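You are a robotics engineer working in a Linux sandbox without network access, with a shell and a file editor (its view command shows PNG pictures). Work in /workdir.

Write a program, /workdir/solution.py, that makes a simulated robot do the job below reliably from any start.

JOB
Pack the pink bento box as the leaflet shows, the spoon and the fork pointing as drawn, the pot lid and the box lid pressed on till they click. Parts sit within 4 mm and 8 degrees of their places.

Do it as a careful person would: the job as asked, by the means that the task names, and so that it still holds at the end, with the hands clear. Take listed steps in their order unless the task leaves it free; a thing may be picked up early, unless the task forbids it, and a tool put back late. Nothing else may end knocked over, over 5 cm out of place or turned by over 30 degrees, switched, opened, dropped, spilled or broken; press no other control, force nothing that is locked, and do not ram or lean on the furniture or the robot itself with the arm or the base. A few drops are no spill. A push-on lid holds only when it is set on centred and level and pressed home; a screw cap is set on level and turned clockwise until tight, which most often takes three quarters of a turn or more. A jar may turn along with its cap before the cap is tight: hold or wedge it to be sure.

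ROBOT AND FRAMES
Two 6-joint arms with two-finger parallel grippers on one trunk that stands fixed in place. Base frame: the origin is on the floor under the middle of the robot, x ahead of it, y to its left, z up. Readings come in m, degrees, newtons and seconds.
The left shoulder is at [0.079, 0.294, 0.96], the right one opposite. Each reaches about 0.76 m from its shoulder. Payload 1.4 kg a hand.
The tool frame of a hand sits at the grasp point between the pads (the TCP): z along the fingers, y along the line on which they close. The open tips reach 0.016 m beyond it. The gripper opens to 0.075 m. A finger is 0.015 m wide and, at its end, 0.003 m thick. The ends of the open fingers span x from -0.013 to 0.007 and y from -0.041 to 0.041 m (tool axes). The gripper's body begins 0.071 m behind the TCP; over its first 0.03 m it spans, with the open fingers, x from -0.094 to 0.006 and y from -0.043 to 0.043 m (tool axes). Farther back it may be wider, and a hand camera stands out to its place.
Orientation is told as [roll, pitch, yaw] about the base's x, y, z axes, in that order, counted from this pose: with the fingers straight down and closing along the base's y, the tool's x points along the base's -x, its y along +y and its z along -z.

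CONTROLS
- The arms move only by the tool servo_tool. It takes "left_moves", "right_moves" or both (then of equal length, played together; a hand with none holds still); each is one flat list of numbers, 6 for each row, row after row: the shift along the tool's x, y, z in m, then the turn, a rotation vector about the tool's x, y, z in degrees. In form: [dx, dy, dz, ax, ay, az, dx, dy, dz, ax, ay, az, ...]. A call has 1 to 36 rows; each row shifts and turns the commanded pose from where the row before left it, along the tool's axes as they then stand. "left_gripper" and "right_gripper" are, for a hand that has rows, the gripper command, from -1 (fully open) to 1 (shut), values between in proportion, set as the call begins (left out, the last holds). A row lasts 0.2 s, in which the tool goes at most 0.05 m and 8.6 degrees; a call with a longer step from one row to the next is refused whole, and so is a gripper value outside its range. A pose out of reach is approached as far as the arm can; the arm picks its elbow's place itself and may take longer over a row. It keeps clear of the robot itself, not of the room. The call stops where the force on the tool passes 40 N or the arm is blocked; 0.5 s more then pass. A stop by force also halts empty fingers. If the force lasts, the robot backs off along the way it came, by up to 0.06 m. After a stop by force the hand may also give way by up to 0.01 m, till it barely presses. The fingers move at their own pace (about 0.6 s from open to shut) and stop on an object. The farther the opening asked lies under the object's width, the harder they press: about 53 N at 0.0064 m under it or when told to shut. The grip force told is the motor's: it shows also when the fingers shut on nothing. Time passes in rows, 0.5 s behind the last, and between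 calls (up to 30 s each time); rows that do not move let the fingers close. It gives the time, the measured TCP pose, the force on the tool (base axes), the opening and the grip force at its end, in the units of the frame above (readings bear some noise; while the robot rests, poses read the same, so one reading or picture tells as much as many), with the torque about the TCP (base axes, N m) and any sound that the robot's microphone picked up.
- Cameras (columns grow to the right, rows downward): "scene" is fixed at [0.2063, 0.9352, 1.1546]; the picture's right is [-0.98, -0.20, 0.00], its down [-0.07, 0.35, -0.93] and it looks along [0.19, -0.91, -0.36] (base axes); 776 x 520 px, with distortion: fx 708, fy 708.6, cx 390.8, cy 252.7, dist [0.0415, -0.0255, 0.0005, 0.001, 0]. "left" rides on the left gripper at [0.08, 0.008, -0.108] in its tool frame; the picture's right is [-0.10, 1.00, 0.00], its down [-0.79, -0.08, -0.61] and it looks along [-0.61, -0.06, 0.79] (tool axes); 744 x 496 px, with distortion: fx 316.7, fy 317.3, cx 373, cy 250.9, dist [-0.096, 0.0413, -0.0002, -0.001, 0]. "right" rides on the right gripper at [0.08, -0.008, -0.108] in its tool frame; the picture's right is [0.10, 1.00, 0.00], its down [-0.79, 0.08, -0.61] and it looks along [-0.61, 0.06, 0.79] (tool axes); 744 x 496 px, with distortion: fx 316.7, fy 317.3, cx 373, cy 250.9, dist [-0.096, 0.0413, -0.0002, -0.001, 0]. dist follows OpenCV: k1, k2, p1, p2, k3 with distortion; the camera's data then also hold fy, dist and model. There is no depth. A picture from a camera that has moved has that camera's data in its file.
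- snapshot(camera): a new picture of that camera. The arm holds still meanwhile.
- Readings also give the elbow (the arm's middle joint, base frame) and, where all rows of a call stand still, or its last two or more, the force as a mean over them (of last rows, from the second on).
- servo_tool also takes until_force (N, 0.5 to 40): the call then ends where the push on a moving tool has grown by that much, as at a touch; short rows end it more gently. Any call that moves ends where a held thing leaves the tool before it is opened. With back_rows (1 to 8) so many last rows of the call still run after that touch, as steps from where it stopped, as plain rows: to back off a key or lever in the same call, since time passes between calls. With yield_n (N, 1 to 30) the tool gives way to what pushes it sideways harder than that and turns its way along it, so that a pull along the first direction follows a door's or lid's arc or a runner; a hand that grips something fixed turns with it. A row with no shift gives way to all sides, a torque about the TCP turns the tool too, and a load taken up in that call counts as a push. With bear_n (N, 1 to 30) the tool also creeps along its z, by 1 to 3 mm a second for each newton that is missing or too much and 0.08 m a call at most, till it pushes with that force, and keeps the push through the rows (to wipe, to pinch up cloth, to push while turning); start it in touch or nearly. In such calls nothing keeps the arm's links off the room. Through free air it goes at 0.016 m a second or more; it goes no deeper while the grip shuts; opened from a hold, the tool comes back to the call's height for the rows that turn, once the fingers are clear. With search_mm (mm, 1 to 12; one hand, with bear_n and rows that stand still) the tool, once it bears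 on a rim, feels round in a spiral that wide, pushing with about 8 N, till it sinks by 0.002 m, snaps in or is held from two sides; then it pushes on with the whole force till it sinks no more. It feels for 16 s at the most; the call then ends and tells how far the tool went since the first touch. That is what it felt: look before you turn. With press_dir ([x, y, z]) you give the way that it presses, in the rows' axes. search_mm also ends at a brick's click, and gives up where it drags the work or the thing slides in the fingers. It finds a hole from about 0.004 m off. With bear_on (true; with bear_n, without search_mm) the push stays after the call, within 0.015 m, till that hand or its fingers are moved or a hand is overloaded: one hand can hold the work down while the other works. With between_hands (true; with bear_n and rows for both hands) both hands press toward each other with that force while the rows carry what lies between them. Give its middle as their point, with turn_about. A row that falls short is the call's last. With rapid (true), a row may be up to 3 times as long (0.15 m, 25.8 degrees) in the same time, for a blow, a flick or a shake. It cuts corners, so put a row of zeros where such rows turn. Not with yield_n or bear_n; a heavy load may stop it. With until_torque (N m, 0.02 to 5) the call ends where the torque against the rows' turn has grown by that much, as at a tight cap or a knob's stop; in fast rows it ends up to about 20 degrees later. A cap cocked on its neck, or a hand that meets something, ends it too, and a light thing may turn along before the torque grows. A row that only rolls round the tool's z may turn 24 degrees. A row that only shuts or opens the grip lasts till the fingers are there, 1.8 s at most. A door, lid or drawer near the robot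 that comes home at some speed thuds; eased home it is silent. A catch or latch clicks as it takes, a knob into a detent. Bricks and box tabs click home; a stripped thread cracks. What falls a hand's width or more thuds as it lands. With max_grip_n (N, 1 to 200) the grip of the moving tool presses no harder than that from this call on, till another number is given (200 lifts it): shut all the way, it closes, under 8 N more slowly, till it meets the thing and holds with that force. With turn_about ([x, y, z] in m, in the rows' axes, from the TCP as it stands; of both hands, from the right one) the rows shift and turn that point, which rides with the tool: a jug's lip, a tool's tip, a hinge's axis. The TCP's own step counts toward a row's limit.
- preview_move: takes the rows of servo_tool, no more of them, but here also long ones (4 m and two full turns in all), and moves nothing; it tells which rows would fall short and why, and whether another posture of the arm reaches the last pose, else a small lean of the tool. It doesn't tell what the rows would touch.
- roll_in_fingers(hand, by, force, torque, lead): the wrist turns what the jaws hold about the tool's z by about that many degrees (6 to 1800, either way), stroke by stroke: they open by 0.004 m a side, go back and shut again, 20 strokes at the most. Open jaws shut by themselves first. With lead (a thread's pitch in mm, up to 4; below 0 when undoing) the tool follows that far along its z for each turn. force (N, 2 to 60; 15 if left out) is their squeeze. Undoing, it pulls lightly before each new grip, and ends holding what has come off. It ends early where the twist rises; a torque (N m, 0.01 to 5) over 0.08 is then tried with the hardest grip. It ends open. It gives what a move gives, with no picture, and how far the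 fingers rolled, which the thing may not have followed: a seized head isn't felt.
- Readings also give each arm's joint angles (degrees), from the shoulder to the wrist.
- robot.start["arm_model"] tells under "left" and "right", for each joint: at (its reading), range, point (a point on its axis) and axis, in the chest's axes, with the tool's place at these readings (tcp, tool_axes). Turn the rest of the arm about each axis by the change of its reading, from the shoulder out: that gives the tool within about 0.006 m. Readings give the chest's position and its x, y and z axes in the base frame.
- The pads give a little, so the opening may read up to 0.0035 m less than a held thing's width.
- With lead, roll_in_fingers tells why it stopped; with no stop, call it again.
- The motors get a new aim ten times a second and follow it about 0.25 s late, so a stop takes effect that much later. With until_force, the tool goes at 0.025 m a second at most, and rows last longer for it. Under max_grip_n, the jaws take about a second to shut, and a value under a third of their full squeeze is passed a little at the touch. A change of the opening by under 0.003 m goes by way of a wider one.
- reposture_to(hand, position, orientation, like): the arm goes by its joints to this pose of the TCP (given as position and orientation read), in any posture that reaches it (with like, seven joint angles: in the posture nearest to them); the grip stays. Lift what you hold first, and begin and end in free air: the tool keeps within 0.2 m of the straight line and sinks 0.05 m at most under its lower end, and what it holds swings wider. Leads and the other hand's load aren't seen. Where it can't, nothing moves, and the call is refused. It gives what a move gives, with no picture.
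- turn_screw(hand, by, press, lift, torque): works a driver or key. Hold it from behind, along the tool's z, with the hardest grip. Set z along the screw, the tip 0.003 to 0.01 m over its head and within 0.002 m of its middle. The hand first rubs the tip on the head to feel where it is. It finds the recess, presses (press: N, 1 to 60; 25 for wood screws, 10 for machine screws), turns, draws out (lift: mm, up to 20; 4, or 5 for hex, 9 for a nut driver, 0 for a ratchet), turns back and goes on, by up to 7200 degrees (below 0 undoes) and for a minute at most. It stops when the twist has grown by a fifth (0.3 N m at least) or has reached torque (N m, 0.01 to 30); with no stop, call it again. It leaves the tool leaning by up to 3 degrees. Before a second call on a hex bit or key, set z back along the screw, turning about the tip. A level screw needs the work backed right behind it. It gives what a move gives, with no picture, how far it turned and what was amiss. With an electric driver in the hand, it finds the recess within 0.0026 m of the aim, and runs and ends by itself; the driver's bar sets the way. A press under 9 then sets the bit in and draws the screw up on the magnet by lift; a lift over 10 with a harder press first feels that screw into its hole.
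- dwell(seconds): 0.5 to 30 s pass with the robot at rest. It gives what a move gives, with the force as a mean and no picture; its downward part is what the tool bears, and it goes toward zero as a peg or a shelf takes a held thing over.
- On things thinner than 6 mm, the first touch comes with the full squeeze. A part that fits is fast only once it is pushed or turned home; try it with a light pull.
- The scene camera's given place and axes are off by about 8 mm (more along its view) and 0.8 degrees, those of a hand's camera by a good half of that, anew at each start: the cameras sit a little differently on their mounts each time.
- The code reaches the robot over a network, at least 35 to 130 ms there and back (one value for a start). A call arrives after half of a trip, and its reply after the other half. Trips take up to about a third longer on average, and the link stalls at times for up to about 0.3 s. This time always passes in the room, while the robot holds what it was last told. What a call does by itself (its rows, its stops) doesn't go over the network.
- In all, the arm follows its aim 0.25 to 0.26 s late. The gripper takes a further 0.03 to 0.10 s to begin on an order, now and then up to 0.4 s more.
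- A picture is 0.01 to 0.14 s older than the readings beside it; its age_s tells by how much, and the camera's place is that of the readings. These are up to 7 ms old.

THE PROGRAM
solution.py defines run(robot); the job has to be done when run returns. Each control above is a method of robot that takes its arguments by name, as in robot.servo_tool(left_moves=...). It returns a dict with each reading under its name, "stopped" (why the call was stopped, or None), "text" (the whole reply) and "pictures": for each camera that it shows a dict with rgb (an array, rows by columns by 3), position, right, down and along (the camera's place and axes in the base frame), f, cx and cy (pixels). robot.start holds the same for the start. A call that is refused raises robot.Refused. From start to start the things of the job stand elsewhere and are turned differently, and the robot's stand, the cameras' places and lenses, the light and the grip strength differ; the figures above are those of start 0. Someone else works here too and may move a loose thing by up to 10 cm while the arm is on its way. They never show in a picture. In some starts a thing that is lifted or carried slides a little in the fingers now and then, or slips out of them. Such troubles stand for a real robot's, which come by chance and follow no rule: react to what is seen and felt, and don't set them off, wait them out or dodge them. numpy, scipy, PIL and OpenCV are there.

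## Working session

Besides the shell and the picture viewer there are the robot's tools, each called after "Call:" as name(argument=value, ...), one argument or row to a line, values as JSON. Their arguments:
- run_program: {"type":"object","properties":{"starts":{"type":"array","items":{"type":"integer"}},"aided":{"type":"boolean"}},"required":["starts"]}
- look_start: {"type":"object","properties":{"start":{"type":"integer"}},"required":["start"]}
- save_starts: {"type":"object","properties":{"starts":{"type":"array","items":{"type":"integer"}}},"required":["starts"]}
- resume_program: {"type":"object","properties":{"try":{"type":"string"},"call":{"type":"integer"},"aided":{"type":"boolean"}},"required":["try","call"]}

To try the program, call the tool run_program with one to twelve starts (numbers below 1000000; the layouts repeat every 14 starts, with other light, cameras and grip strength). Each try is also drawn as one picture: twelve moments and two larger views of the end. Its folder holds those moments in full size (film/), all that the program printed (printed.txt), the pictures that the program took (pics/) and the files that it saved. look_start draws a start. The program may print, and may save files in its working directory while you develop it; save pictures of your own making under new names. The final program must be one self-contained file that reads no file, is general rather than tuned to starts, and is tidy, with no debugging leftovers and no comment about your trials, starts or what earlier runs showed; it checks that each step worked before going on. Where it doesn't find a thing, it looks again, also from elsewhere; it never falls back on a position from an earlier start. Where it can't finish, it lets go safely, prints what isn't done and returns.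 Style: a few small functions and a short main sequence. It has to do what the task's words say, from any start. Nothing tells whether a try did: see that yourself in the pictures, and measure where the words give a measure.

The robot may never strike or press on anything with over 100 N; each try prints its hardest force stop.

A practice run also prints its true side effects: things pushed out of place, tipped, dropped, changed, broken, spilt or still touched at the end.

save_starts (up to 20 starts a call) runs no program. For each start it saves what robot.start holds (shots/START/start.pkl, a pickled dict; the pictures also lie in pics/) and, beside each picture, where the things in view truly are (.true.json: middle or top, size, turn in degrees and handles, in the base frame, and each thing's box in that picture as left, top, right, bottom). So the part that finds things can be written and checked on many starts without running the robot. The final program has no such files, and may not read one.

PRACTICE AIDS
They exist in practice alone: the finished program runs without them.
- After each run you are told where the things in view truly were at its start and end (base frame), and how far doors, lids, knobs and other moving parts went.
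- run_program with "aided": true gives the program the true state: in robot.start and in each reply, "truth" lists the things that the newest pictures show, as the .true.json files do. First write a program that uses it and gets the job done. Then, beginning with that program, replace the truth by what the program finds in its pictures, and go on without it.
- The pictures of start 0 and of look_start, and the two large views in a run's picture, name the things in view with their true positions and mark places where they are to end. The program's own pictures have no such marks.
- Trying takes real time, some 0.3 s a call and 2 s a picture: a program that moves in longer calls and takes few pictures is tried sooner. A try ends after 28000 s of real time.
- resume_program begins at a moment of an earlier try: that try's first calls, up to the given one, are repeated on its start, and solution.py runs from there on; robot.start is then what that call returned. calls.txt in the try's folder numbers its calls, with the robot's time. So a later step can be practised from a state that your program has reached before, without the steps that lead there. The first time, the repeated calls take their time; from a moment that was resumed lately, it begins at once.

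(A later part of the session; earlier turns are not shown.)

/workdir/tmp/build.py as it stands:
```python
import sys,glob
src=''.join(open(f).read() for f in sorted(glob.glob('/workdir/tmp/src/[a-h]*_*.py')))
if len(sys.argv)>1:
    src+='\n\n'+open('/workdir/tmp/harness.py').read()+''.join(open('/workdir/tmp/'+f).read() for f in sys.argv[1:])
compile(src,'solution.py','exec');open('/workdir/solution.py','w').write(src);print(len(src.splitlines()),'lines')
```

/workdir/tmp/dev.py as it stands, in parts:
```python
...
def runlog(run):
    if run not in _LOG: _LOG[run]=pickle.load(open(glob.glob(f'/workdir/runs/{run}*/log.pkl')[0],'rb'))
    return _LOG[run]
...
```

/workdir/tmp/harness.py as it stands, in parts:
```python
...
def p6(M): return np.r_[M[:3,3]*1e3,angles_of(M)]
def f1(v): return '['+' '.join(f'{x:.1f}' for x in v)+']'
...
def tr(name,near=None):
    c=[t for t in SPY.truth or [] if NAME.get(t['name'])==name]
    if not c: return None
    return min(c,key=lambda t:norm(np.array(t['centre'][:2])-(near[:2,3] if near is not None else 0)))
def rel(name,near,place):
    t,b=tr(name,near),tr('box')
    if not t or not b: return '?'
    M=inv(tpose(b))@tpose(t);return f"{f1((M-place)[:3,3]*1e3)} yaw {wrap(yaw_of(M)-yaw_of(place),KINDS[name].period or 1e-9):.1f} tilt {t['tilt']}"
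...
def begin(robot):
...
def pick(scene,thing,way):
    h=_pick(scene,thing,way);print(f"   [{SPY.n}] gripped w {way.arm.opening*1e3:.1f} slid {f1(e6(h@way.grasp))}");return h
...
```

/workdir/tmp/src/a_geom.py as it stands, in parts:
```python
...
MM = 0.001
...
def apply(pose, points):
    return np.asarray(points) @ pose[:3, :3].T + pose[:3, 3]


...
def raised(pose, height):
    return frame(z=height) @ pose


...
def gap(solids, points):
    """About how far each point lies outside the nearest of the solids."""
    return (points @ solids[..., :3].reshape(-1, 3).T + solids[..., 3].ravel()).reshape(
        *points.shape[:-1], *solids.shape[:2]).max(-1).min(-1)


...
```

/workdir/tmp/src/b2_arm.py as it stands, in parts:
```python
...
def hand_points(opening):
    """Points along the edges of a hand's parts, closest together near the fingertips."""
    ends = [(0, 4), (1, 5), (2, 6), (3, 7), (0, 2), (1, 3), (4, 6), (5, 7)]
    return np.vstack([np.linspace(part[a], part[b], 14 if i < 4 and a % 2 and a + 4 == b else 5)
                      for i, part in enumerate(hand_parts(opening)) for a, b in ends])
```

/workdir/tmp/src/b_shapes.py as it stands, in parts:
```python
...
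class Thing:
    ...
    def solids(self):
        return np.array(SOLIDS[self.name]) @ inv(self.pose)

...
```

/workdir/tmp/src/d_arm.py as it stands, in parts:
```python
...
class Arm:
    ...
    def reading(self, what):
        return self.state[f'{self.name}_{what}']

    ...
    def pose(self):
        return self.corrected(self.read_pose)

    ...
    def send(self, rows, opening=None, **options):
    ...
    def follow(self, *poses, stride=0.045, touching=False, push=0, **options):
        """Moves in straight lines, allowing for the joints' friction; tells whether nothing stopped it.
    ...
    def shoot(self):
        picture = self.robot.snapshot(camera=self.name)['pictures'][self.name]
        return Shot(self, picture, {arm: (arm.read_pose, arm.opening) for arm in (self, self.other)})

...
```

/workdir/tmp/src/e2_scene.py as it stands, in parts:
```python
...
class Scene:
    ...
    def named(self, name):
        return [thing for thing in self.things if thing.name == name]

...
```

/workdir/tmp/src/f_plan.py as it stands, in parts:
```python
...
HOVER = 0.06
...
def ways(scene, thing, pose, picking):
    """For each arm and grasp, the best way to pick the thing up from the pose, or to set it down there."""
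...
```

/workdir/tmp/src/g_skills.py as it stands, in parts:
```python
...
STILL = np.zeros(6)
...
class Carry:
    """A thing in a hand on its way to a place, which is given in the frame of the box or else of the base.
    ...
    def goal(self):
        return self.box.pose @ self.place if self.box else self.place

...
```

View /workdir/tmp/m0.png

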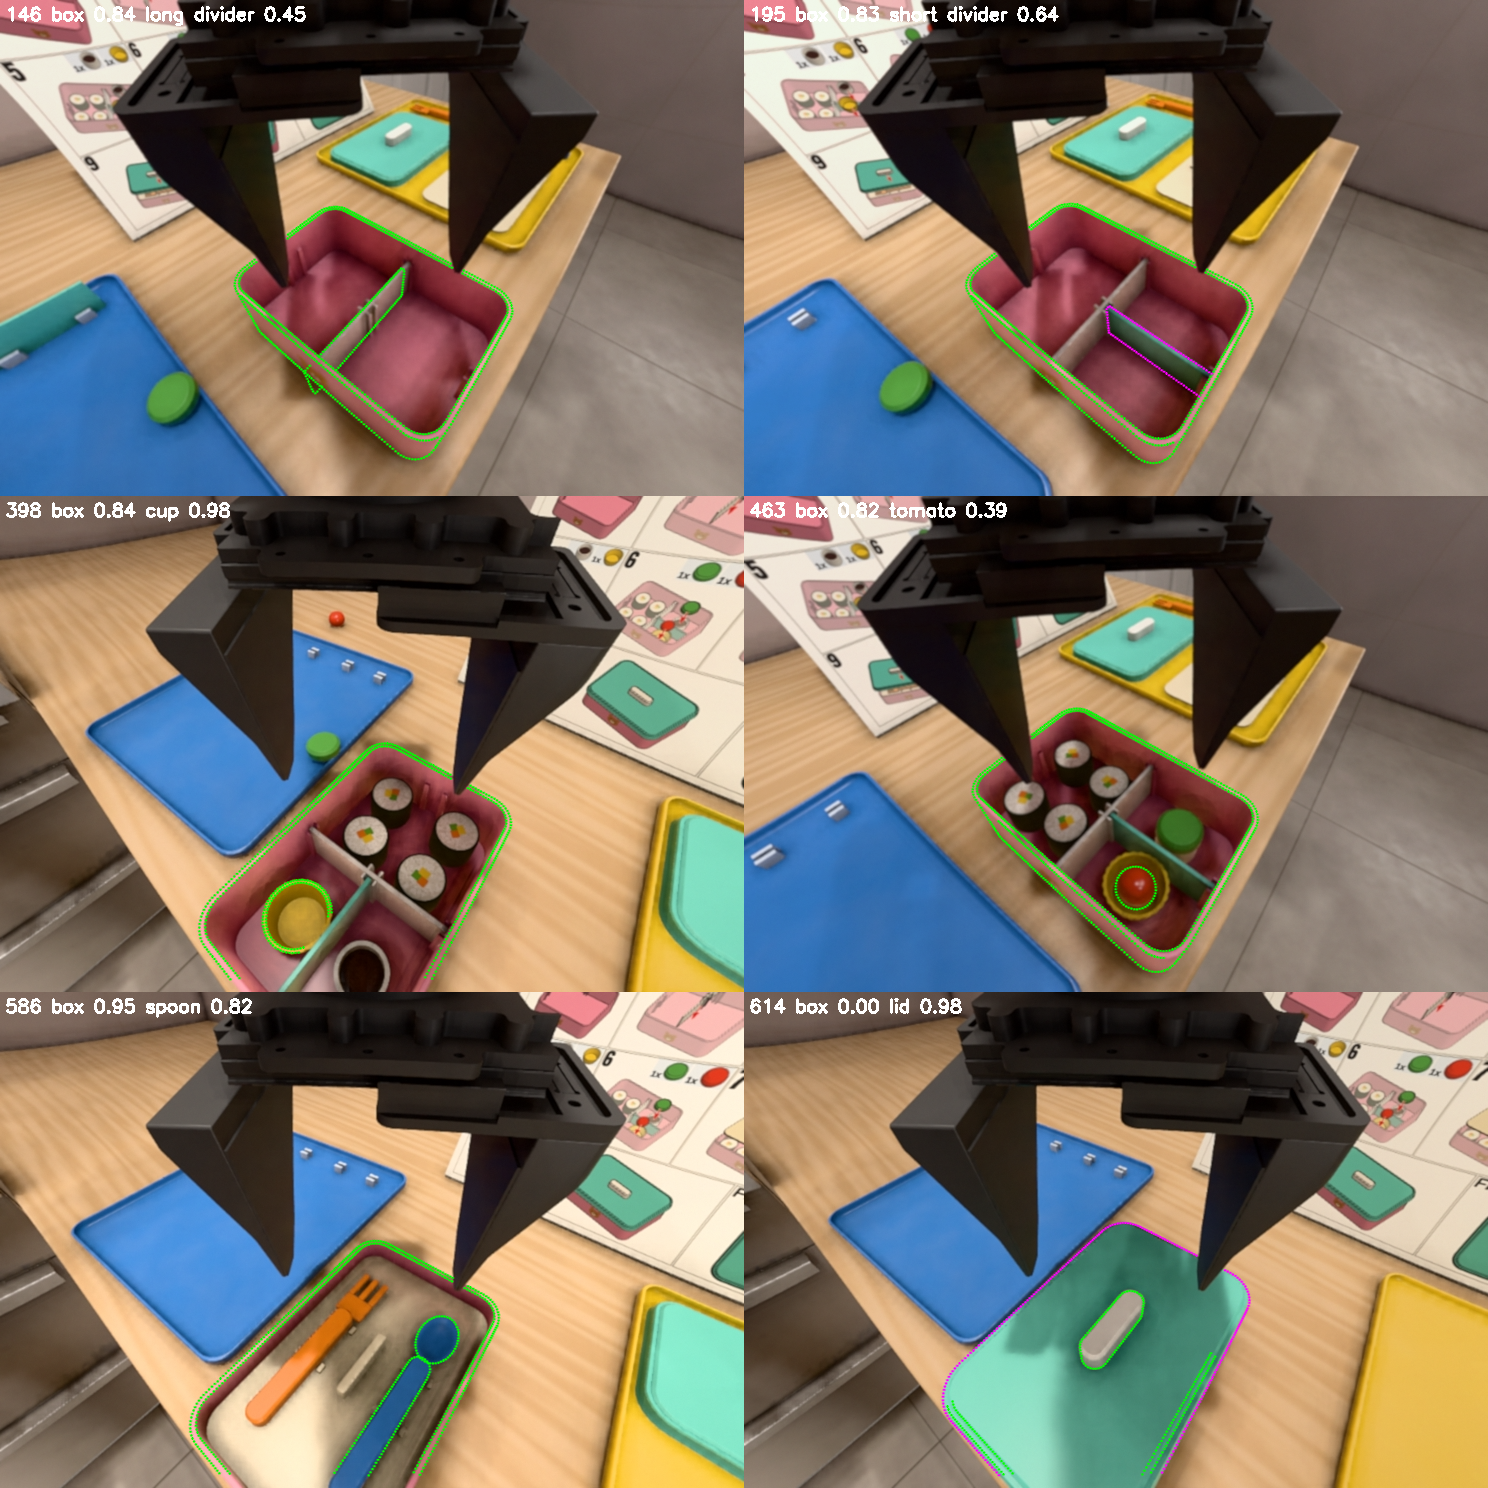

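```bash
cd /workdir/tmp; grep -a "^==" /workdir/runs/019_start19/printed.txt | head -8; cat > x6.py <<'E'
LAST=4
def release(c):
    a=c.arm
    def shot(tag):
        a.shoot();b=tr('box');t=tr(c.thing.name,c.goal);print(f"   [{SPY.n}] {tag} true {rel(c.thing.name,c.goal,c.place)} box {b['centre']} {b['yaw']} thing {t and t['centre']} tool {f1(p6(a.pose))} w {a.opening*1e3:.1f} F {a.reading('contact_force')}")
    hand=apply(a.pose,hand_points(a.opening));g=gap(c.scene.solids(c.goal[:3,3],.2,c.thing),hand);print('room',g.min()*1e3,hand_points(a.opening)[g.argmin()]*1e3)
    shot('before');a.follow(a.pose,touching=True);shot('relaxed');c.thing.pose=c.goal
    a.send([STILL]*2,c.opening);shot('opened')
    for h in(.005,.005,.01): a.follow(raised(a.pose,h),stride=.01);shot('up')
    a.follow(raised(a.pose,HOVER-.02))
Carry.release=release
E
python build.py x6.py
```

```text
== surveyed call 31 t=43 cpu=94
== step 0 long divider call 96 t=155 cpu=100
== step 1 short divider call 145 t=210 cpu=105
== step 2 roll call 194 t=271 cpu=111
== step 3 roll call 222 t=306 cpu=115
== step 4 roll call 250 t=343 cpu=120
== step 5 roll call 287 t=394 cpu=129
== step 6 pot call 315 t=431 cpu=134
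1379 lines
```

Call:
resume_program(
  try="019_start19",
  call=194,
  aided=true,
)

```text
start 19: the program ran to its end; ended at 345 s after 70 calls; force stops 0; side effects: none; picture: runs/020_start19/film.png
truly, at the start (base frame, m): pink bento box middle [0.577, -0.098, 0.774], turned 85.0 degrees; long white divider middle [0.473, 0.227, 0.767], turned 98.0 degrees; short teal divider middle [0.636, 0.117, 0.767], turned -90.0 degrees; rice roll middle [0.417, -0.123, 0.759], turned -88.0 degrees; rice roll middle [0.55, 0.379, 0.759], turned -174.0 degrees; rice roll middle [0.538, 0.192, 0.763], turned 104.0 degrees; rice roll middle [0.401, 0.279, 0.763], turned -15.0 degrees; yellow fluted cup middle [0.697, 0.175, 0.756], turned -135.0 degrees; cherry tomato middle [0.72, 0.257, 0.757], turned -133.0 degrees; white sauce pot middle [0.344, 0.075, 0.755], turned 170.0 degrees; cream cutlery deck middle [0.448, -0.317, 0.757], turned -90.0 degrees; blue baby spoon middle [0.448, -0.443, 0.755], turned -180.0 degrees; orange baby fork middle [0.594, -0.443, 0.755], turned -180.0 degrees; green pot lid middle [0.501, 0.071, 0.758], turned -69.0 degrees; teal bento lid middle [0.594, -0.317, 0.762], turned -90.0 degrees; yellow tray middle [0.521, -0.345, 0.751], turned -90.0 degrees
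truly, at the end (base frame, m): pink bento box middle [0.428, -0.063, 0.774], turned -179.0 degrees; long white divider middle [0.428, -0.064, 0.767], turned 91.0 degrees; short teal divider middle [0.384, -0.064, 0.767], turned 0.0 degrees; rice roll middle [0.449, -0.037, 0.763], turned -21.0 degrees; rice roll middle [0.55, 0.379, 0.759], turned -174.0 degrees; rice roll middle [0.451, -0.09, 0.763], turned 90.0 degrees; rice roll middle [0.385, 0.264, 0.763], turned -10.0 degrees; cherry tomato middle [0.72, 0.257, 0.757], turned -133.0 degrees; white sauce pot middle [0.344, 0.075, 0.755], turned 170.0 degrees; cream cutlery deck middle [0.448, -0.317, 0.757], turned -90.0 degrees; blue baby spoon middle [0.448, -0.443, 0.755], turned -180.0 degrees; orange baby fork middle [0.594, -0.443, 0.755], turned -180.0 degrees; green pot lid middle [0.504, 0.065, 0.758], turned -64.0 degrees; teal bento lid middle [0.594, -0.317, 0.762], turned -90.0 degrees; blue tray middle [0.512, 0.18, 0.752], turned -84.0 degrees; yellow tray middle [0.521, -0.345, 0.751], turned -90.0 degrees
w 32.9 slid [1.4 0.0 0.2 0.0 0.3 0.0]
   [242] fit box 0.85/0.45 moved [-1.7 4.3 1.5 0.2 0.3 -0.1] true [5.3 3.0 -2.3 0.6 -0.4 -0.1] tilt 0
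   [242] look 0.55/0.94 [-0.8 0.0 -1.0 0.1 0.5 -0.0] slid 0.38 true [0.8 -4.2 69.0] yaw -0.0 tilt 1 off [-0.7 -3.9 70.3 -0.1 -0.8 0.1] F [-0.5 -0.7 0.5] w 32.9
   [243] go z64.0 off [-1.4 -1.5 66.2 -0.1 0.1 0.5] F [1.2 -0.8 1.0] w 32.9
   [244] go z44.5 off [-1.5 -0.4 42.5 -0.3 -0.1 0.3] F [-0.4 0.8 0.2] w 32.9
   [245] go z25.0 off [-0.7 -1.3 22.0 -0.1 0.1 -0.1] F [0.8 -2.5 -0.9] w 32.9
   [246] fit box 0.86/0.37 moved [-1.3 1.3 -0.1 -0.3 -0.2 -0.3] true [4.0 4.3 -2.4 0.3 -0.6 -0.3] tilt 0
   [246] look 0.49/0.78 [-0.8 0.0 -1.4 0.0 -0.4 -0.0] slid 0.41 true [1.9 -3.2 21.0] yaw -0.0 tilt 2 off [0.5 -2.9 22.3 0.1 1.2 0.2] F [0.8 -2.5 -0.9] w 32.9
   [247] go z17.0 off [2.3 -3.3 13.9 -0.7 -0.2 0.1] F [-2.5 2.9 -0.9] w 32.9
   [248] go z10.0 off [-0.2 0.2 10.2 -0.0 0.1 -0.0] F [0.8 -1.2 0.2] w 32.9
   [249] go z5.0 off [-0.6 0.3 5.5 0.1 -0.1 0.0] F [-0.7 -0.2 0.8] w 32.9
   [250] goT z0.0 off [-0.9 1.7 0.5 0.1 0.3 -0.0] F [1.7 -1.2 0.3] w 32.9
room 2.661370990652112 [  7.2  31.4 -29.5]
   [251] before true [-0.0 2.8 0.0] yaw -0.0 tilt 1 box [0.428, -0.063, 0.774] -179.0 thing [0.45, -0.038, 0.763] tool [443.3 -41.9 779.4 10.6 24.6 -0.3] w 32.9 F [1.7, -1.2, 0.3]
   [253] relaxed true [0.9 1.8 0.0] yaw -0.0 tilt 1 box [0.428, -0.063, 0.774] -179.0 thing [0.449, -0.037, 0.763] tool [442.8 -42.0 779.8 10.6 24.5 -0.2] w 32.9 F [0.0, 0.2, -0.6]
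   [255] opened true [0.9 1.8 0.0] yaw -0.0 tilt 0 box [0.428, -0.063, 0.774] -179.0 thing [0.449, -0.037, 0.763] tool [442.8 -42.0 779.9 10.5 24.5 -0.3] w 38.0 F [-0.3, -0.1, 0.1]
   [257] up true [0.9 1.8 0.0] yaw -0.0 tilt 0 box [0.428, -0.063, 0.774] -179.0 thing [0.449, -0.037, 0.763] tool [442.5 -42.1 783.9 10.5 24.3 0.0] w 38.0 F [0.3, -0.1, -1.8]
   [259] up true [0.9 1.8 0.0] yaw -0.0 tilt 0 box [0.428, -0.063, 0.774] -179.0 thing [0.449, -0.037, 0.763] tool [441.9 -41.7 785.9 10.5 24.2 0.2] w 38.0 F [0.3, 0.4, -1.4]
   [261] up true [0.9 1.8 0.0] yaw -0.0 tilt 0 box [0.428, -0.063, 0.774] -179.0 thing [0.449, -0.037, 0.763] tool [441.9 -41.7 795.1 10.4 24.2 0.1] w 38.0 F [1.7, -2.1, -1.2]
   [264] fit box 0.82/0.97 moved [5.1 -4.5 -1.6 -0.0 -0.2 0.1] true [9.0 -0.2 -3.9 0.3 -0.8 -0.3] tilt 0
   [264] fit roll 0.65/0.80 moved [-0.0 1.7 -0.1 -0.0 -0.3 0.4] true [7.9 -0.3 -4.4 0.3 -1.1 0.0] tilt 0
  END roll True [0.9 1.8 0.0] yaw -0.0 tilt 0
== step 4 roll call 263 t=345 cpu=12
```

```bash
grep -a -A11 "^room" /workdir/runs/020_start19/printed.txt | head -12 | cut -c1-200;  grep -a -E "plan" /workdir/runs/020_start19/printed.txt; sed -n '/== step 2 /,/== step 4 /p' /workdir/runs/019_start19/printed.txt | grep -a -E "plan|goT|before"; cd /workdir/tmp; cat > q1.py <<'E'
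from dev import *
L=runlog('019_start19')
for n,name,k,r in L['calls']:
    if (216<=n<=222 or 244<=n<=250) and name!='snapshot':
        print(n,np.array(r['left_position'])*1e3,r['left_orientation'],r['left_contact_force'],r['left_gripper_width'],r['left_gripper_force'],k.get('left_gripper'),len(k['left_moves'])//6)
for s in L['shots']:
    if s['n'] in(213,217,223,241,245,251): print(s['n'],[(t['centre'],t['yaw']) for t in s['truth'] if t['name'] in('pink bento box','rice roll') and abs(t['centre'][1]+.06)<.05])
E
python q1.py
```

```text
room 1.8698328417051657 [  7.  -22.9  -4.8]
   [216] before true [-0.1 -0.0 0.0] yaw 0.0 tilt 1 box [0.428, -0.062, 0.774] -179.0 thing [0.451, -0.089, 0.763] tool [441.8 -91.0 781.7 -18.9 25.8 -0.3] w 33.1 F [-2.6, 3.2, 2.3]
   [218] relaxed true [-0.1 -0.0 0.0] yaw 0.0 tilt 1 box [0.428, -0.062, 0.774] -179.0 thing [0.451, -0.089, 0.763] tool [441.8 -90.9 782.5 -18.7 25.9 -0.2] w 33.1 F [0.0, -0.2, 0.0]
   [220] opened true [-0.1 -0.0 0.0] yaw 0.0 tilt 0 box [0.428, -0.063, 0.774] -179.0 thing [0.451, -0.09, 0.763] tool [441.7 -90.8 782.6 -18.8 25.8 -0.1] w 37.9 F [-1.7, 0.9, -0.1]
   [222] up true [-0.1 -0.0 0.0] yaw 0.0 tilt 0 box [0.428, -0.063, 0.774] -179.0 thing [0.451, -0.09, 0.763] tool [441.6 -89.9 784.5 -18.7 25.6 -0.0] w 37.9 F [0.0, 0.0, -1.6]
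   [224] up true [-0.1 -0.0 0.0] yaw 0.0 tilt 0 box [0.428, -0.063, 0.774] -179.0 thing [0.451, -0.09, 0.763] tool [441.8 -90.3 788.5 -18.8 25.8 -0.2] w 37.9 F [0.4, -0.1, -0.9]
   [226] up true [-0.1 -0.0 0.0] yaw 0.0 tilt 0 box [0.428, -0.063, 0.774] -179.0 thing [0.451, -0.09, 0.763] tool [441.3 -89.0 796.1 -18.7 25.5 -0.0] w 37.9 F [-0.9, 1.9, -0.4]
   [229] fit box 0.82/0.95 moved [2.1 -3.1 -1.1 0.8 0.1 -0.3] true [7.0 -1.3 -3.8 0.4 -0.7 0.0] tilt 0
   [229] fit roll 0.65/0.80 moved [-0.4 -0.6 -0.1 -0.3 -0.1 -0.8] true [6.7 -1.8 -3.9 0.1 -0.8 0.0] tilt 0
  END roll True [-0.1 -0.0 0.0] yaw -0.0 tilt 0
== step 3 roll call 228 t=309 cpu=7
  plan roll left 0.1 [415. 220. 782.  -0.  25.   0.] b115 -> 5.9 [438. -35. 778.  11.  24.  -0.] b59 
  plan roll left 0.1 [530. 190. 782.   0.  25.   0.] b79 -> 6.9 [440. -86. 779. -18.  24.  -1.] b50 
  plan roll left 0.1 [415. 220. 782.  -0.  25.   0.] b115 -> 5.9 [438. -35. 778.  11.  24.  -0.] b59 
  plan roll left 0.1 [530. 190. 782.   0.  25.   0.] b79 -> 6.9 [440. -86. 779. -18.  24.  -1.] b50 
   [216] goT z0.0 off [0.3 0.0 1.1 -0.1 0.1 0.0] F [0.1 1.4 1.0] w 32.7
   [217] before release true [0.9 -1.0 0.0] yaw 0.0 tilt 0 off [0.3 0.0 1.1 -0.1 0.1 0.0] F [0.1 1.4 1.0] w 32.7
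  plan roll left 0.1 [415. 220. 782.  -0.  25.   0.] b115 -> 6.0 [439. -36. 778.  11.  24.  -0.] b59 
   [244] goT z0.0 off [-1.0 0.1 1.3 0.1 0.2 0.0] F [-0.8 -0.2 1.4] w 32.6
   [245] before release true [-0.1 0.8 1.0] yaw -0.0 tilt 1 off [-1.0 0.1 1.3 0.1 0.2 0.0] F [-0.8 -0.2 1.4] w 32.6
216 [443.5 -96.1 787.2] [0.7, -27.2, -18.7] [0.1, 1.4, 1.0] 0.0327 11.5 None 2
218 [443.4 -95.8 788.2] [0.8, -27.2, -18.7] [1.4, -1.7, -0.3] 0.0327 11.9 None 2
219 [444.5 -96.2 787.8] [0.7, -27.4, -18.6] [0.4, -2.0, 0.3] 0.038 0.0 -0.01333333333333342 2
220 [443.  -94.6 802.2] [1.2, -26.7, -18.9] [-0.1, 1.4, -1.1] 0.038 0.1 None 4
221 [443.3 -95.2 844.3] [1.1, -26.9, -18.9] [-0.5, 0.5, -2.0] 0.038 0.1 None 2
222 [398.7 -45.7 888.2] [2.2, -7.5, -45.3] [-1.5, 2.9, -0.3] 0.0749 0.1 -1.0 10
244 [442.7 -45.5 787.3] [-1.2, -27.2, 11.0] [-0.8, -0.2, 1.4] 0.0326 10.5 None 2
246 [442.7 -45.7 787.6] [-1.3, -27.2, 11.0] [-0.8, -0.1, -1.0] 0.0326 11.2 None 2
247 [442.8 -46.3 787.8] [-1.3, -27.4, 11.0] [1.6, -1.9, 0.0] 0.0432 0.1 -0.01333333333333342 2
248 [441.4 -44.3 805.1] [-0.6, -27.0, 10.7] [-1.0, 2.3, -0.2] 0.0432 0.1 None 3
249 [441.2 -43.  843.8] [-0.4, -26.8, 10.6] [1.7, -2.3, -1.0] 0.0417 0.2 None 2
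250 [397.1 -44.2 887.6] [2.2, -8.0, -45.3] [-0.7, 1.7, -0.5] 0.075 0.1 -1.0 10
217 [([0.428, -0.062, 0.774], -179.0), ([0.45, -0.088, 0.763], 90.0)]
223 [([0.428, -0.064, 0.774], -180.0), ([0.45, -0.088, 0.763], 85.0)]
245 [([0.428, -0.064, 0.774], -179.0), ([0.45, -0.037, 0.764], -21.0), ([0.45, -0.088, 0.763], 85.0)]
251 [([0.429, -0.058, 0.774], -178.0), ([0.451, -0.034, 0.763], -22.0), ([0.451, -0.082, 0.763], 87.0)]
```

```bash
cd /workdir/tmp; cat > q1.py <<'E'
from dev import *
for run in ['019_start16','019_start19','019_start17','020_start19']:
  L=runlog(run);prev=None;C=[c for c in L['calls'] if c[1]!='snapshot'];mg={}
  for i,(n,name,k,r) in enumerate(C):
    for h in('left','right'):
      if h+'_moves' in k and 'max_grip_n' in k: mg[h]=k['max_grip_n']
      if h+'_gripper' in k and prev and k[h+'_gripper']<1:
        cmd=(1-k[h+'_gripper'])/2*75;w0=prev[h+'_gripper_width']*1e3;w=r[h+'_gripper_width']*1e3
        if prev[h+'_gripper_force']>3 or abs(w-cmd)>.6: print(run[-2:],n,h[0],f"{w0:.1f} F{prev[h+'_gripper_force']} max{mg.get(h)} cmd {cmd:.1f} -> {w:.1f} then",[round(c[3][h+'_gripper_width']*1e3,1) for c in C[i+1:i+3]],f"dt {r['time']-prev['time']:.2f}",len(k[h+'_moves'])//6)
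    prev=r
print(C[-3][3]['text'])
E
python q1.py
```

```text
16 54 r 2.6 F36.8 max40 cmd 7.0 -> 7.3 then [7.3, 7.3] dt 1.20 2
16 88 l 2.1 F37.6 max40 cmd 7.0 -> 6.5 then [6.5, 6.5] dt 1.00 2
16 122 l 2.2 F36.7 max40 cmd 7.0 -> 6.1 then [6.1, 6.1] dt 1.30 2
16 151 r 33.3 F8.9 max10 cmd 38.0 -> 38.5 then [38.4, 38.4] dt 1.20 2
16 157 l 74.7 F0.0 max40 cmd 56.0 -> 55.3 then [55.3, 55.3] dt 5.30 23
16 180 l 32.9 F8.0 max10 cmd 38.0 -> 37.9 then [37.9, 37.9] dt 1.20 2
16 208 l 33.0 F13.8 max10 cmd 38.0 -> 37.9 then [37.9, 37.9] dt 1.20 2
16 213 l 74.5 F0.1 max10 cmd 56.0 -> 57.0 then [57.0, 57.0] dt 8.00 19
16 236 l 32.8 F12.7 max10 cmd 38.0 -> 38.1 then [38.1, 38.1] dt 1.70 2
16 264 l 30.9 F15.5 max15 cmd 36.0 -> 36.1 then [36.1, 36.1] dt 1.10 2
16 292 l 42.7 F10.7 max10 cmd 47.0 -> 46.6 then [46.6, 46.6] dt 1.00 2
16 320 l 31.8 F16.9 max20 cmd 38.0 -> 37.9 then [37.9, 37.9] dt 1.30 2
16 348 l 26.0 F9.6 max8 cmd 31.0 -> 27.0 then [27.0, 27.2] dt 1.20 2
16 351 l 27.2 F0.1 max8 cmd 75.0 -> 27.9 then [27.9, 28.0] dt 4.10 14
16 353 l 27.9 F0.0 max8 cmd 75.0 -> 27.9 then [28.0, 28.2] dt 5.70 18
16 354 r 75.3 F0.1 max10 cmd 28.0 -> 29.1 then [29.1, 29.1] dt 4.70 16
16 375 r 5.4 F36.5 max40 cmd 10.0 -> 10.4 then [10.4, 10.4] dt 1.30 2
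16 404 r 13.1 F24.6 max25 cmd 18.0 -> 18.2 then [18.2, 18.2] dt 1.00 2
16 433 r 13.2 F22.6 max25 cmd 18.0 -> 18.0 then [18.0, 18.0] dt 1.00 2
16 461 r 15.1 F33.1 max40 cmd 20.0 -> 20.1 then [20.1, 20.1] dt 1.30 2
19 55 l 33.2 F6.4 max10 cmd 38.0 -> 38.0 then [38.0, 38.0] dt 1.00 2
19 68 r 6.0 F49.0 max40 cmd 25.0 -> 25.2 then [25.2, 74.8] dt 1.10 2
19 94 r 2.4 F53.6 max40 cmd 7.0 -> 6.9 then [6.9, 6.9] dt 1.20 2
19 98 l 75.0 F0.0 max10 cmd 25.0 -> 26.9 then [25.4, 25.4] dt 3.80 16
19 142 l 1.9 F40.2 max40 cmd 7.0 -> 6.2 then [6.2, 6.2] dt 1.50 2
19 158 l 7.9 F39.7 max40 cmd 37.0 -> 36.7 then [36.7, 75.4] dt 1.20 2
19 191 l 2.1 F36.2 max40 cmd 7.0 -> 7.2 then [7.2, 7.2] dt 1.50 2
19 219 l 32.7 F11.9 max10 cmd 38.0 -> 38.0 then [38.0, 38.0] dt 0.90 2
19 247 l 32.6 F11.2 max10 cmd 38.0 -> 43.2 then [43.2, 41.7] dt 1.50 2
19 252 l 75.0 F0.1 max10 cmd 56.0 -> 56.8 then [56.8, 56.8] dt 7.30 14
19 261 l 74.9 F0.0 max10 cmd 56.0 -> 55.4 then [55.4, 55.4] dt 6.40 13
19 284 l 33.4 F7.8 max10 cmd 38.0 -> 38.3 then [38.3, 38.3] dt 1.00 2
19 312 l 32.9 F9.8 max10 cmd 38.0 -> 37.8 then [37.8, 37.8] dt 1.00 2
19 340 l 30.9 F13.2 max15 cmd 36.0 -> 35.7 then [35.7, 35.7] dt 1.10 2
19 367 l 42.7 F13.1 max10 cmd 47.0 -> 46.9 then [46.9, 46.9] dt 1.10 2
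19 394 r 42.7 F10.9 max10 cmd 47.0 -> 46.7 then [46.7, 46.7] dt 1.10 2
19 400 l 74.6 F0.1 max10 cmd 56.0 -> 56.8 then [56.8, 56.8] dt 4.10 17
19 422 l 32.4 F15.9 max20 cmd 38.0 -> 37.9 then [37.9, 37.9] dt 1.50 2
19 436 l 74.7 F0.1 max20 cmd 49.0 -> 51.0 then [49.1, 49.1] dt 5.90 8
19 459 l 25.3 F5.9 max8 cmd 31.0 -> 29.6 then [31.1, 31.1] dt 1.10 2
19 465 r 74.9 F0.0 max10 cmd 28.0 -> 29.8 then [29.8, 29.7] dt 4.40 16
19 513 r 5.3 F40.0 max40 cmd 10.0 -> 10.2 then [10.2, 10.2] dt 1.10 2
19 553 r 13.2 F23.1 max25 cmd 18.0 -> 18.2 then [18.2, 18.2] dt 1.40 2
19 582 r 13.3 F21.5 max25 cmd 18.0 -> 19.6 then [18.3, 18.3] dt 2.50 2
19 610 r 15.4 F34.9 max40 cmd 20.0 -> 20.5 then [20.5, 20.5] dt 1.00 2
17 54 l 26.0 F7.7 max8 cmd 31.0 -> 30.5 then [30.5, 30.5] dt 1.30 2
17 67 r 6.3 F46.6 max40 cmd 25.0 -> 25.2 then [25.2, 74.7] dt 1.20 2
17 93 r 2.6 F39.9 max40 cmd 7.0 -> 7.2 then [7.1, 7.1] dt 1.00 2
17 97 l 74.8 F0.1 max8 cmd 49.0 -> 48.2 then [48.2, 48.2] dt 5.00 22
17 115 l 74.9 F0.1 max8 cmd 49.0 -> 48.3 then [48.3, 48.3] dt 19.40 12
17 138 l 75.1 F0.0 max8 cmd 49.0 -> 50.0 then [50.0, 50.0] dt 5.90 14
19 219 l 33.1 F11.1 max10 cmd 38.0 -> 37.9 then [37.9, 37.9] dt 1.10 2
19 230 l 74.7 F0.2 max10 cmd 56.0 -> 56.7 then [56.7, 56.7] dt 6.50 12
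19 254 l 32.9 F6.4 max10 cmd 38.0 -> 38.0 then [38.0, 38.0] dt 1.20 2
time: 341.5
left_position: [0.4421, -0.0465, 0.8016]
left_orientation: [-0.5, -26.9, 10.7]
left_contact_force: [1.7, -2.1, -1.2]
left_ft_torque: [-0.01, -0.03, 0.03]
left_gripper_width: 0.038
left_gripper_force: 0.2
left_joint angles: [45.4, 53.6, 0.0, 67.6, 42.6, 111.8, 52.9]
left_elbow: [0.2236, 0.1324, 1.1141]
right_position: [0.258, -0.3326, 0.9956]
right_orientation: [0.1, -12.6, 2.8]
right_contact_force: [0.2, -0.3, -1.2]
right_ft_torque: [-0.02, 0.0, -0.01]
right_gripper_width: 0.0748
right_gripper_force: 0.1
right_joint angles: [-9.0, -17.5, 0.0, 114.9, 70.2, 87.4, -11.5]
right_elbow: [0.0032, -0.29, 1.2086]
left joints allow a turn about the tool's z of: [180.0, -60.0]
chest position: [-0.0, -0.0001, 0.96]
chest axes: [[1.0, 0.0, 0.0], [0.0, 1.0, 0.0], [0.0, 0.0, 1.0]]
```

```bash
cd /workdir/tmp; cat > x7.py <<'E'
def run(robot):
    sc,ex=begin(robot)
    th=min(sc.named('roll'),key=lambda t:norm(t.pose[:2,3]-[.415,.22]))
    way=min(ways(sc,th,th.pose,True),key=cost_of);pick(sc,th,way);a=way.arm
    tiny=lambda k:[np.r_[0,0,1e-4*k,0,0,0]]
    for label,cmd,rows,opt in(('38 still',38,[STILL]*2,{}),('38 one',38,[STILL],{}),('38 tiny',38,tiny(1),{}),('38 free',38,[STILL],dict(max_grip_n=200)),('40 one',40,[STILL],{}),('40 tiny',40,tiny(1),{}),('36.5 one',36.5,[STILL],{}),('42 one',42,[STILL],{})):
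        out=[]
        for i in range(12):
            a.send([STILL]*2,0,max_grip_n=10);w0=a.opening;t0=a.state['time']
            a.send(rows,cmd*MM,**opt);w1=a.opening;t1=a.state['time']
            a.send(tiny(-1 if 'tiny' in label else 0));w2=a.opening
            out.append(f'{w0*1e3:.1f}>{w1*1e3:.1f}>{w2*1e3:.1f} {t1-t0:.1f}')
        print(label,'|'.join(out))
E
python build.py x7.py
```

```text
1381 lines
```

Call:
resume_program(
  try="019_start19",
  call=194,
  aided=true,
)

```text
start 19: the program ran to its end; ended at 609 s after 297 calls; force stops 0; side effects: none; picture: runs/021_start19/film.png
truly, at the start (base frame, m): pink bento box middle [0.577, -0.098, 0.774], turned 85.0 degrees; long white divider middle [0.473, 0.227, 0.767], turned 98.0 degrees; short teal divider middle [0.636, 0.117, 0.767], turned -90.0 degrees; rice roll middle [0.417, -0.123, 0.759], turned -88.0 degrees; rice roll middle [0.55, 0.379, 0.759], turned -174.0 degrees; rice roll middle [0.538, 0.192, 0.763], turned 104.0 degrees; rice roll middle [0.401, 0.279, 0.763], turned -15.0 degrees; yellow fluted cup middle [0.697, 0.175, 0.756], turned -135.0 degrees; cherry tomato middle [0.72, 0.257, 0.757], turned -133.0 degrees; white sauce pot middle [0.344, 0.075, 0.755], turned 170.0 degrees; cream cutlery deck middle [0.448, -0.317, 0.757], turned -90.0 degrees; blue baby spoon middle [0.448, -0.443, 0.755], turned -180.0 degrees; orange baby fork middle [0.594, -0.443, 0.755], turned -180.0 degrees; green pot lid middle [0.501, 0.071, 0.758], turned -69.0 degrees; teal bento lid middle [0.594, -0.317, 0.762], turned -90.0 degrees; yellow tray middle [0.521, -0.345, 0.751], turned -90.0 degrees
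truly, at the end (base frame, m): pink bento box middle [0.428, -0.062, 0.774], turned -179.0 degrees; long white divider middle [0.427, -0.063, 0.767], turned 91.0 degrees; short teal divider middle [0.384, -0.064, 0.767], turned 1.0 degrees; rice roll middle [0.404, 0.208, 0.763], turned -34.0 degrees; rice roll middle [0.55, 0.379, 0.759], turned -174.0 degrees; rice roll middle [0.527, 0.189, 0.763], turned 110.0 degrees; rice roll middle [0.385, 0.264, 0.763], turned -10.0 degrees; yellow fluted cup middle [0.697, 0.175, 0.756], turned -135.0 degrees; cherry tomato middle [0.72, 0.257, 0.757], turned -133.0 degrees; white sauce pot middle [0.344, 0.075, 0.755], turned 170.0 degrees; cream cutlery deck middle [0.448, -0.317, 0.757], turned -90.0 degrees; blue baby spoon middle [0.448, -0.443, 0.755], turned -180.0 degrees; orange baby fork middle [0.594, -0.443, 0.755], turned -180.0 degrees; green pot lid middle [0.504, 0.065, 0.758], turned -64.0 degrees; teal bento lid middle [0.594, -0.317, 0.762], turned -90.0 degrees; blue tray middle [0.512, 0.18, 0.752], turned -84.0 degrees
resumed /workdir/runs/020_start19/cp_194.pkl 270.9 270.9
   [196] fit roll 0.04/1.00 moved [-3.0 5.6 0.3 -0.1 0.1 -0.0] true [13.9 18.7 0.3 -0.1 0.1 -0.0] tilt 0
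   [196] fit roll 0.77/1.00 moved [-0.6 -1.1 0.1 0.1 0.6 -1.2] true [6.4 -0.5 0.1 0.1 0.6 -0.0] tilt 0
   [200] fit roll 0.82/1.00 moved [-0.0 -2.3 -0.7 -0.1 0.5 0.1] true [6.4 -2.9 -0.6 0.0 1.1 0.0] tilt 0
   [203] gripped w 33.0 slid [-1.4 0.0 -0.0 0.0 -0.4 0.0]
38 still 33.0>37.9>37.9 1.0|33.2>38.1>38.1 1.1|33.0>38.0>38.0 1.1|32.9>38.2>38.2 1.0|33.1>42.1>39.5 1.5|32.9>38.0>38.0 1.2|32.9>37.7>37.7 1.6|33.1>37.9>37.9 1.1|33.2>37.8>37.8 1.0|33.1>38.0>38.0 1.0|32.8>38.0>38.0 1.1|33.2>38.1>38.1 1.1
38 one 33.1>37.9>37.9 1.0|32.9>37.5>37.5 1.3|32.9>38.0>38.0 0.9|33.2>37.3>37.3 1.5|32.9>38.0>38.0 1.0|33.0>38.2>38.2 0.9|32.9>37.8>37.8 1.5|33.2>38.1>38.1 0.9|33.0>40.2>40.2 1.3|33.2>37.9>37.9 1.0|33.0>37.7>37.7 1.5|33.0>38.1>38.1 1.4
38 tiny 33.0>37.8>37.8 1.5|32.8>37.9>37.9 1.0|33.3>37.9>37.9 1.0|32.9>37.6>37.6 1.4|33.3>37.9>37.9 0.8|33.2>38.8>38.8 1.6|33.1>38.0>38.0 1.0|33.2>38.0>38.0 1.0|33.5>37.9>37.9 0.9|33.0>38.0>38.0 0.9|33.0>38.1>38.1 1.0|33.0>37.6>37.6 1.3
38 free 32.9>38.1>38.1 0.9|33.3>37.9>37.9 0.7|32.8>38.1>38.1 1.0|33.2>38.1>38.1 0.9|33.2>38.2>38.2 0.8|33.0>38.2>38.2 1.0|33.3>38.3>38.3 0.9|33.3>38.2>38.2 0.9|33.4>38.4>38.4 1.0|32.9>38.1>38.1 0.9|33.0>38.0>38.0 0.9|33.2>38.0>38.0 1.0
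40 one 32.9>39.9>39.9 0.9|33.1>39.9>39.9 1.1|33.0>40.1>40.1 1.0|33.1>39.9>39.9 0.9|33.1>39.8>39.8 1.0|33.2>40.1>40.1 0.9|33.0>40.0>40.0 0.9|33.1>40.0>40.0 1.0|33.0>40.0>40.0 0.9|32.8>40.2>40.2 0.8|33.0>39.9>39.9 1.0|32.8>40.1>40.1 0.9
40 tiny 33.0>40.0>40.0 1.2|32.9>39.7>39.7 1.0|33.0>40.1>40.1 0.9|33.0>40.1>40.1 1.2|33.0>39.9>39.9 1.0|32.9>40.1>40.1 0.9|33.3>40.2>40.2 1.0|33.1>40.1>40.1 1.0|32.9>40.0>40.0 0.9|33.0>40.3>40.3 1.0|33.0>39.9>39.9 1.0|32.8>40.1>40.1 0.9
36.5 one 32.9>37.0>37.0 1.3|32.9>37.2>37.2 0.9|32.9>36.8>36.8 1.2|32.8>36.9>36.9 1.2|32.7>37.3>37.3 1.3|33.1>37.0>37.0 1.3|32.7>36.8>36.8 0.8|33.0>36.7>36.7 1.3|32.9>37.0>37.0 1.2|33.3>37.1>37.1 0.8|33.0>37.0>37.0 0.8|33.0>36.9>36.9 0.8
42 one 32.9>42.1>42.1 1.0|32.8>42.3>42.3 0.9|32.8>42.2>42.2 1.3|32.6>42.2>42.2 1.0|33.1>42.0>42.0 1.0|33.1>42.1>42.1 1.2|32.9>41.8>41.8 1.0|33.0>42.1>42.1 1.0|32.8>41.9>41.9 0.9|32.7>42.1>42.1 1.2|32.9>41.5>41.5 1.2|32.9>42.0>42.0 1.0
```

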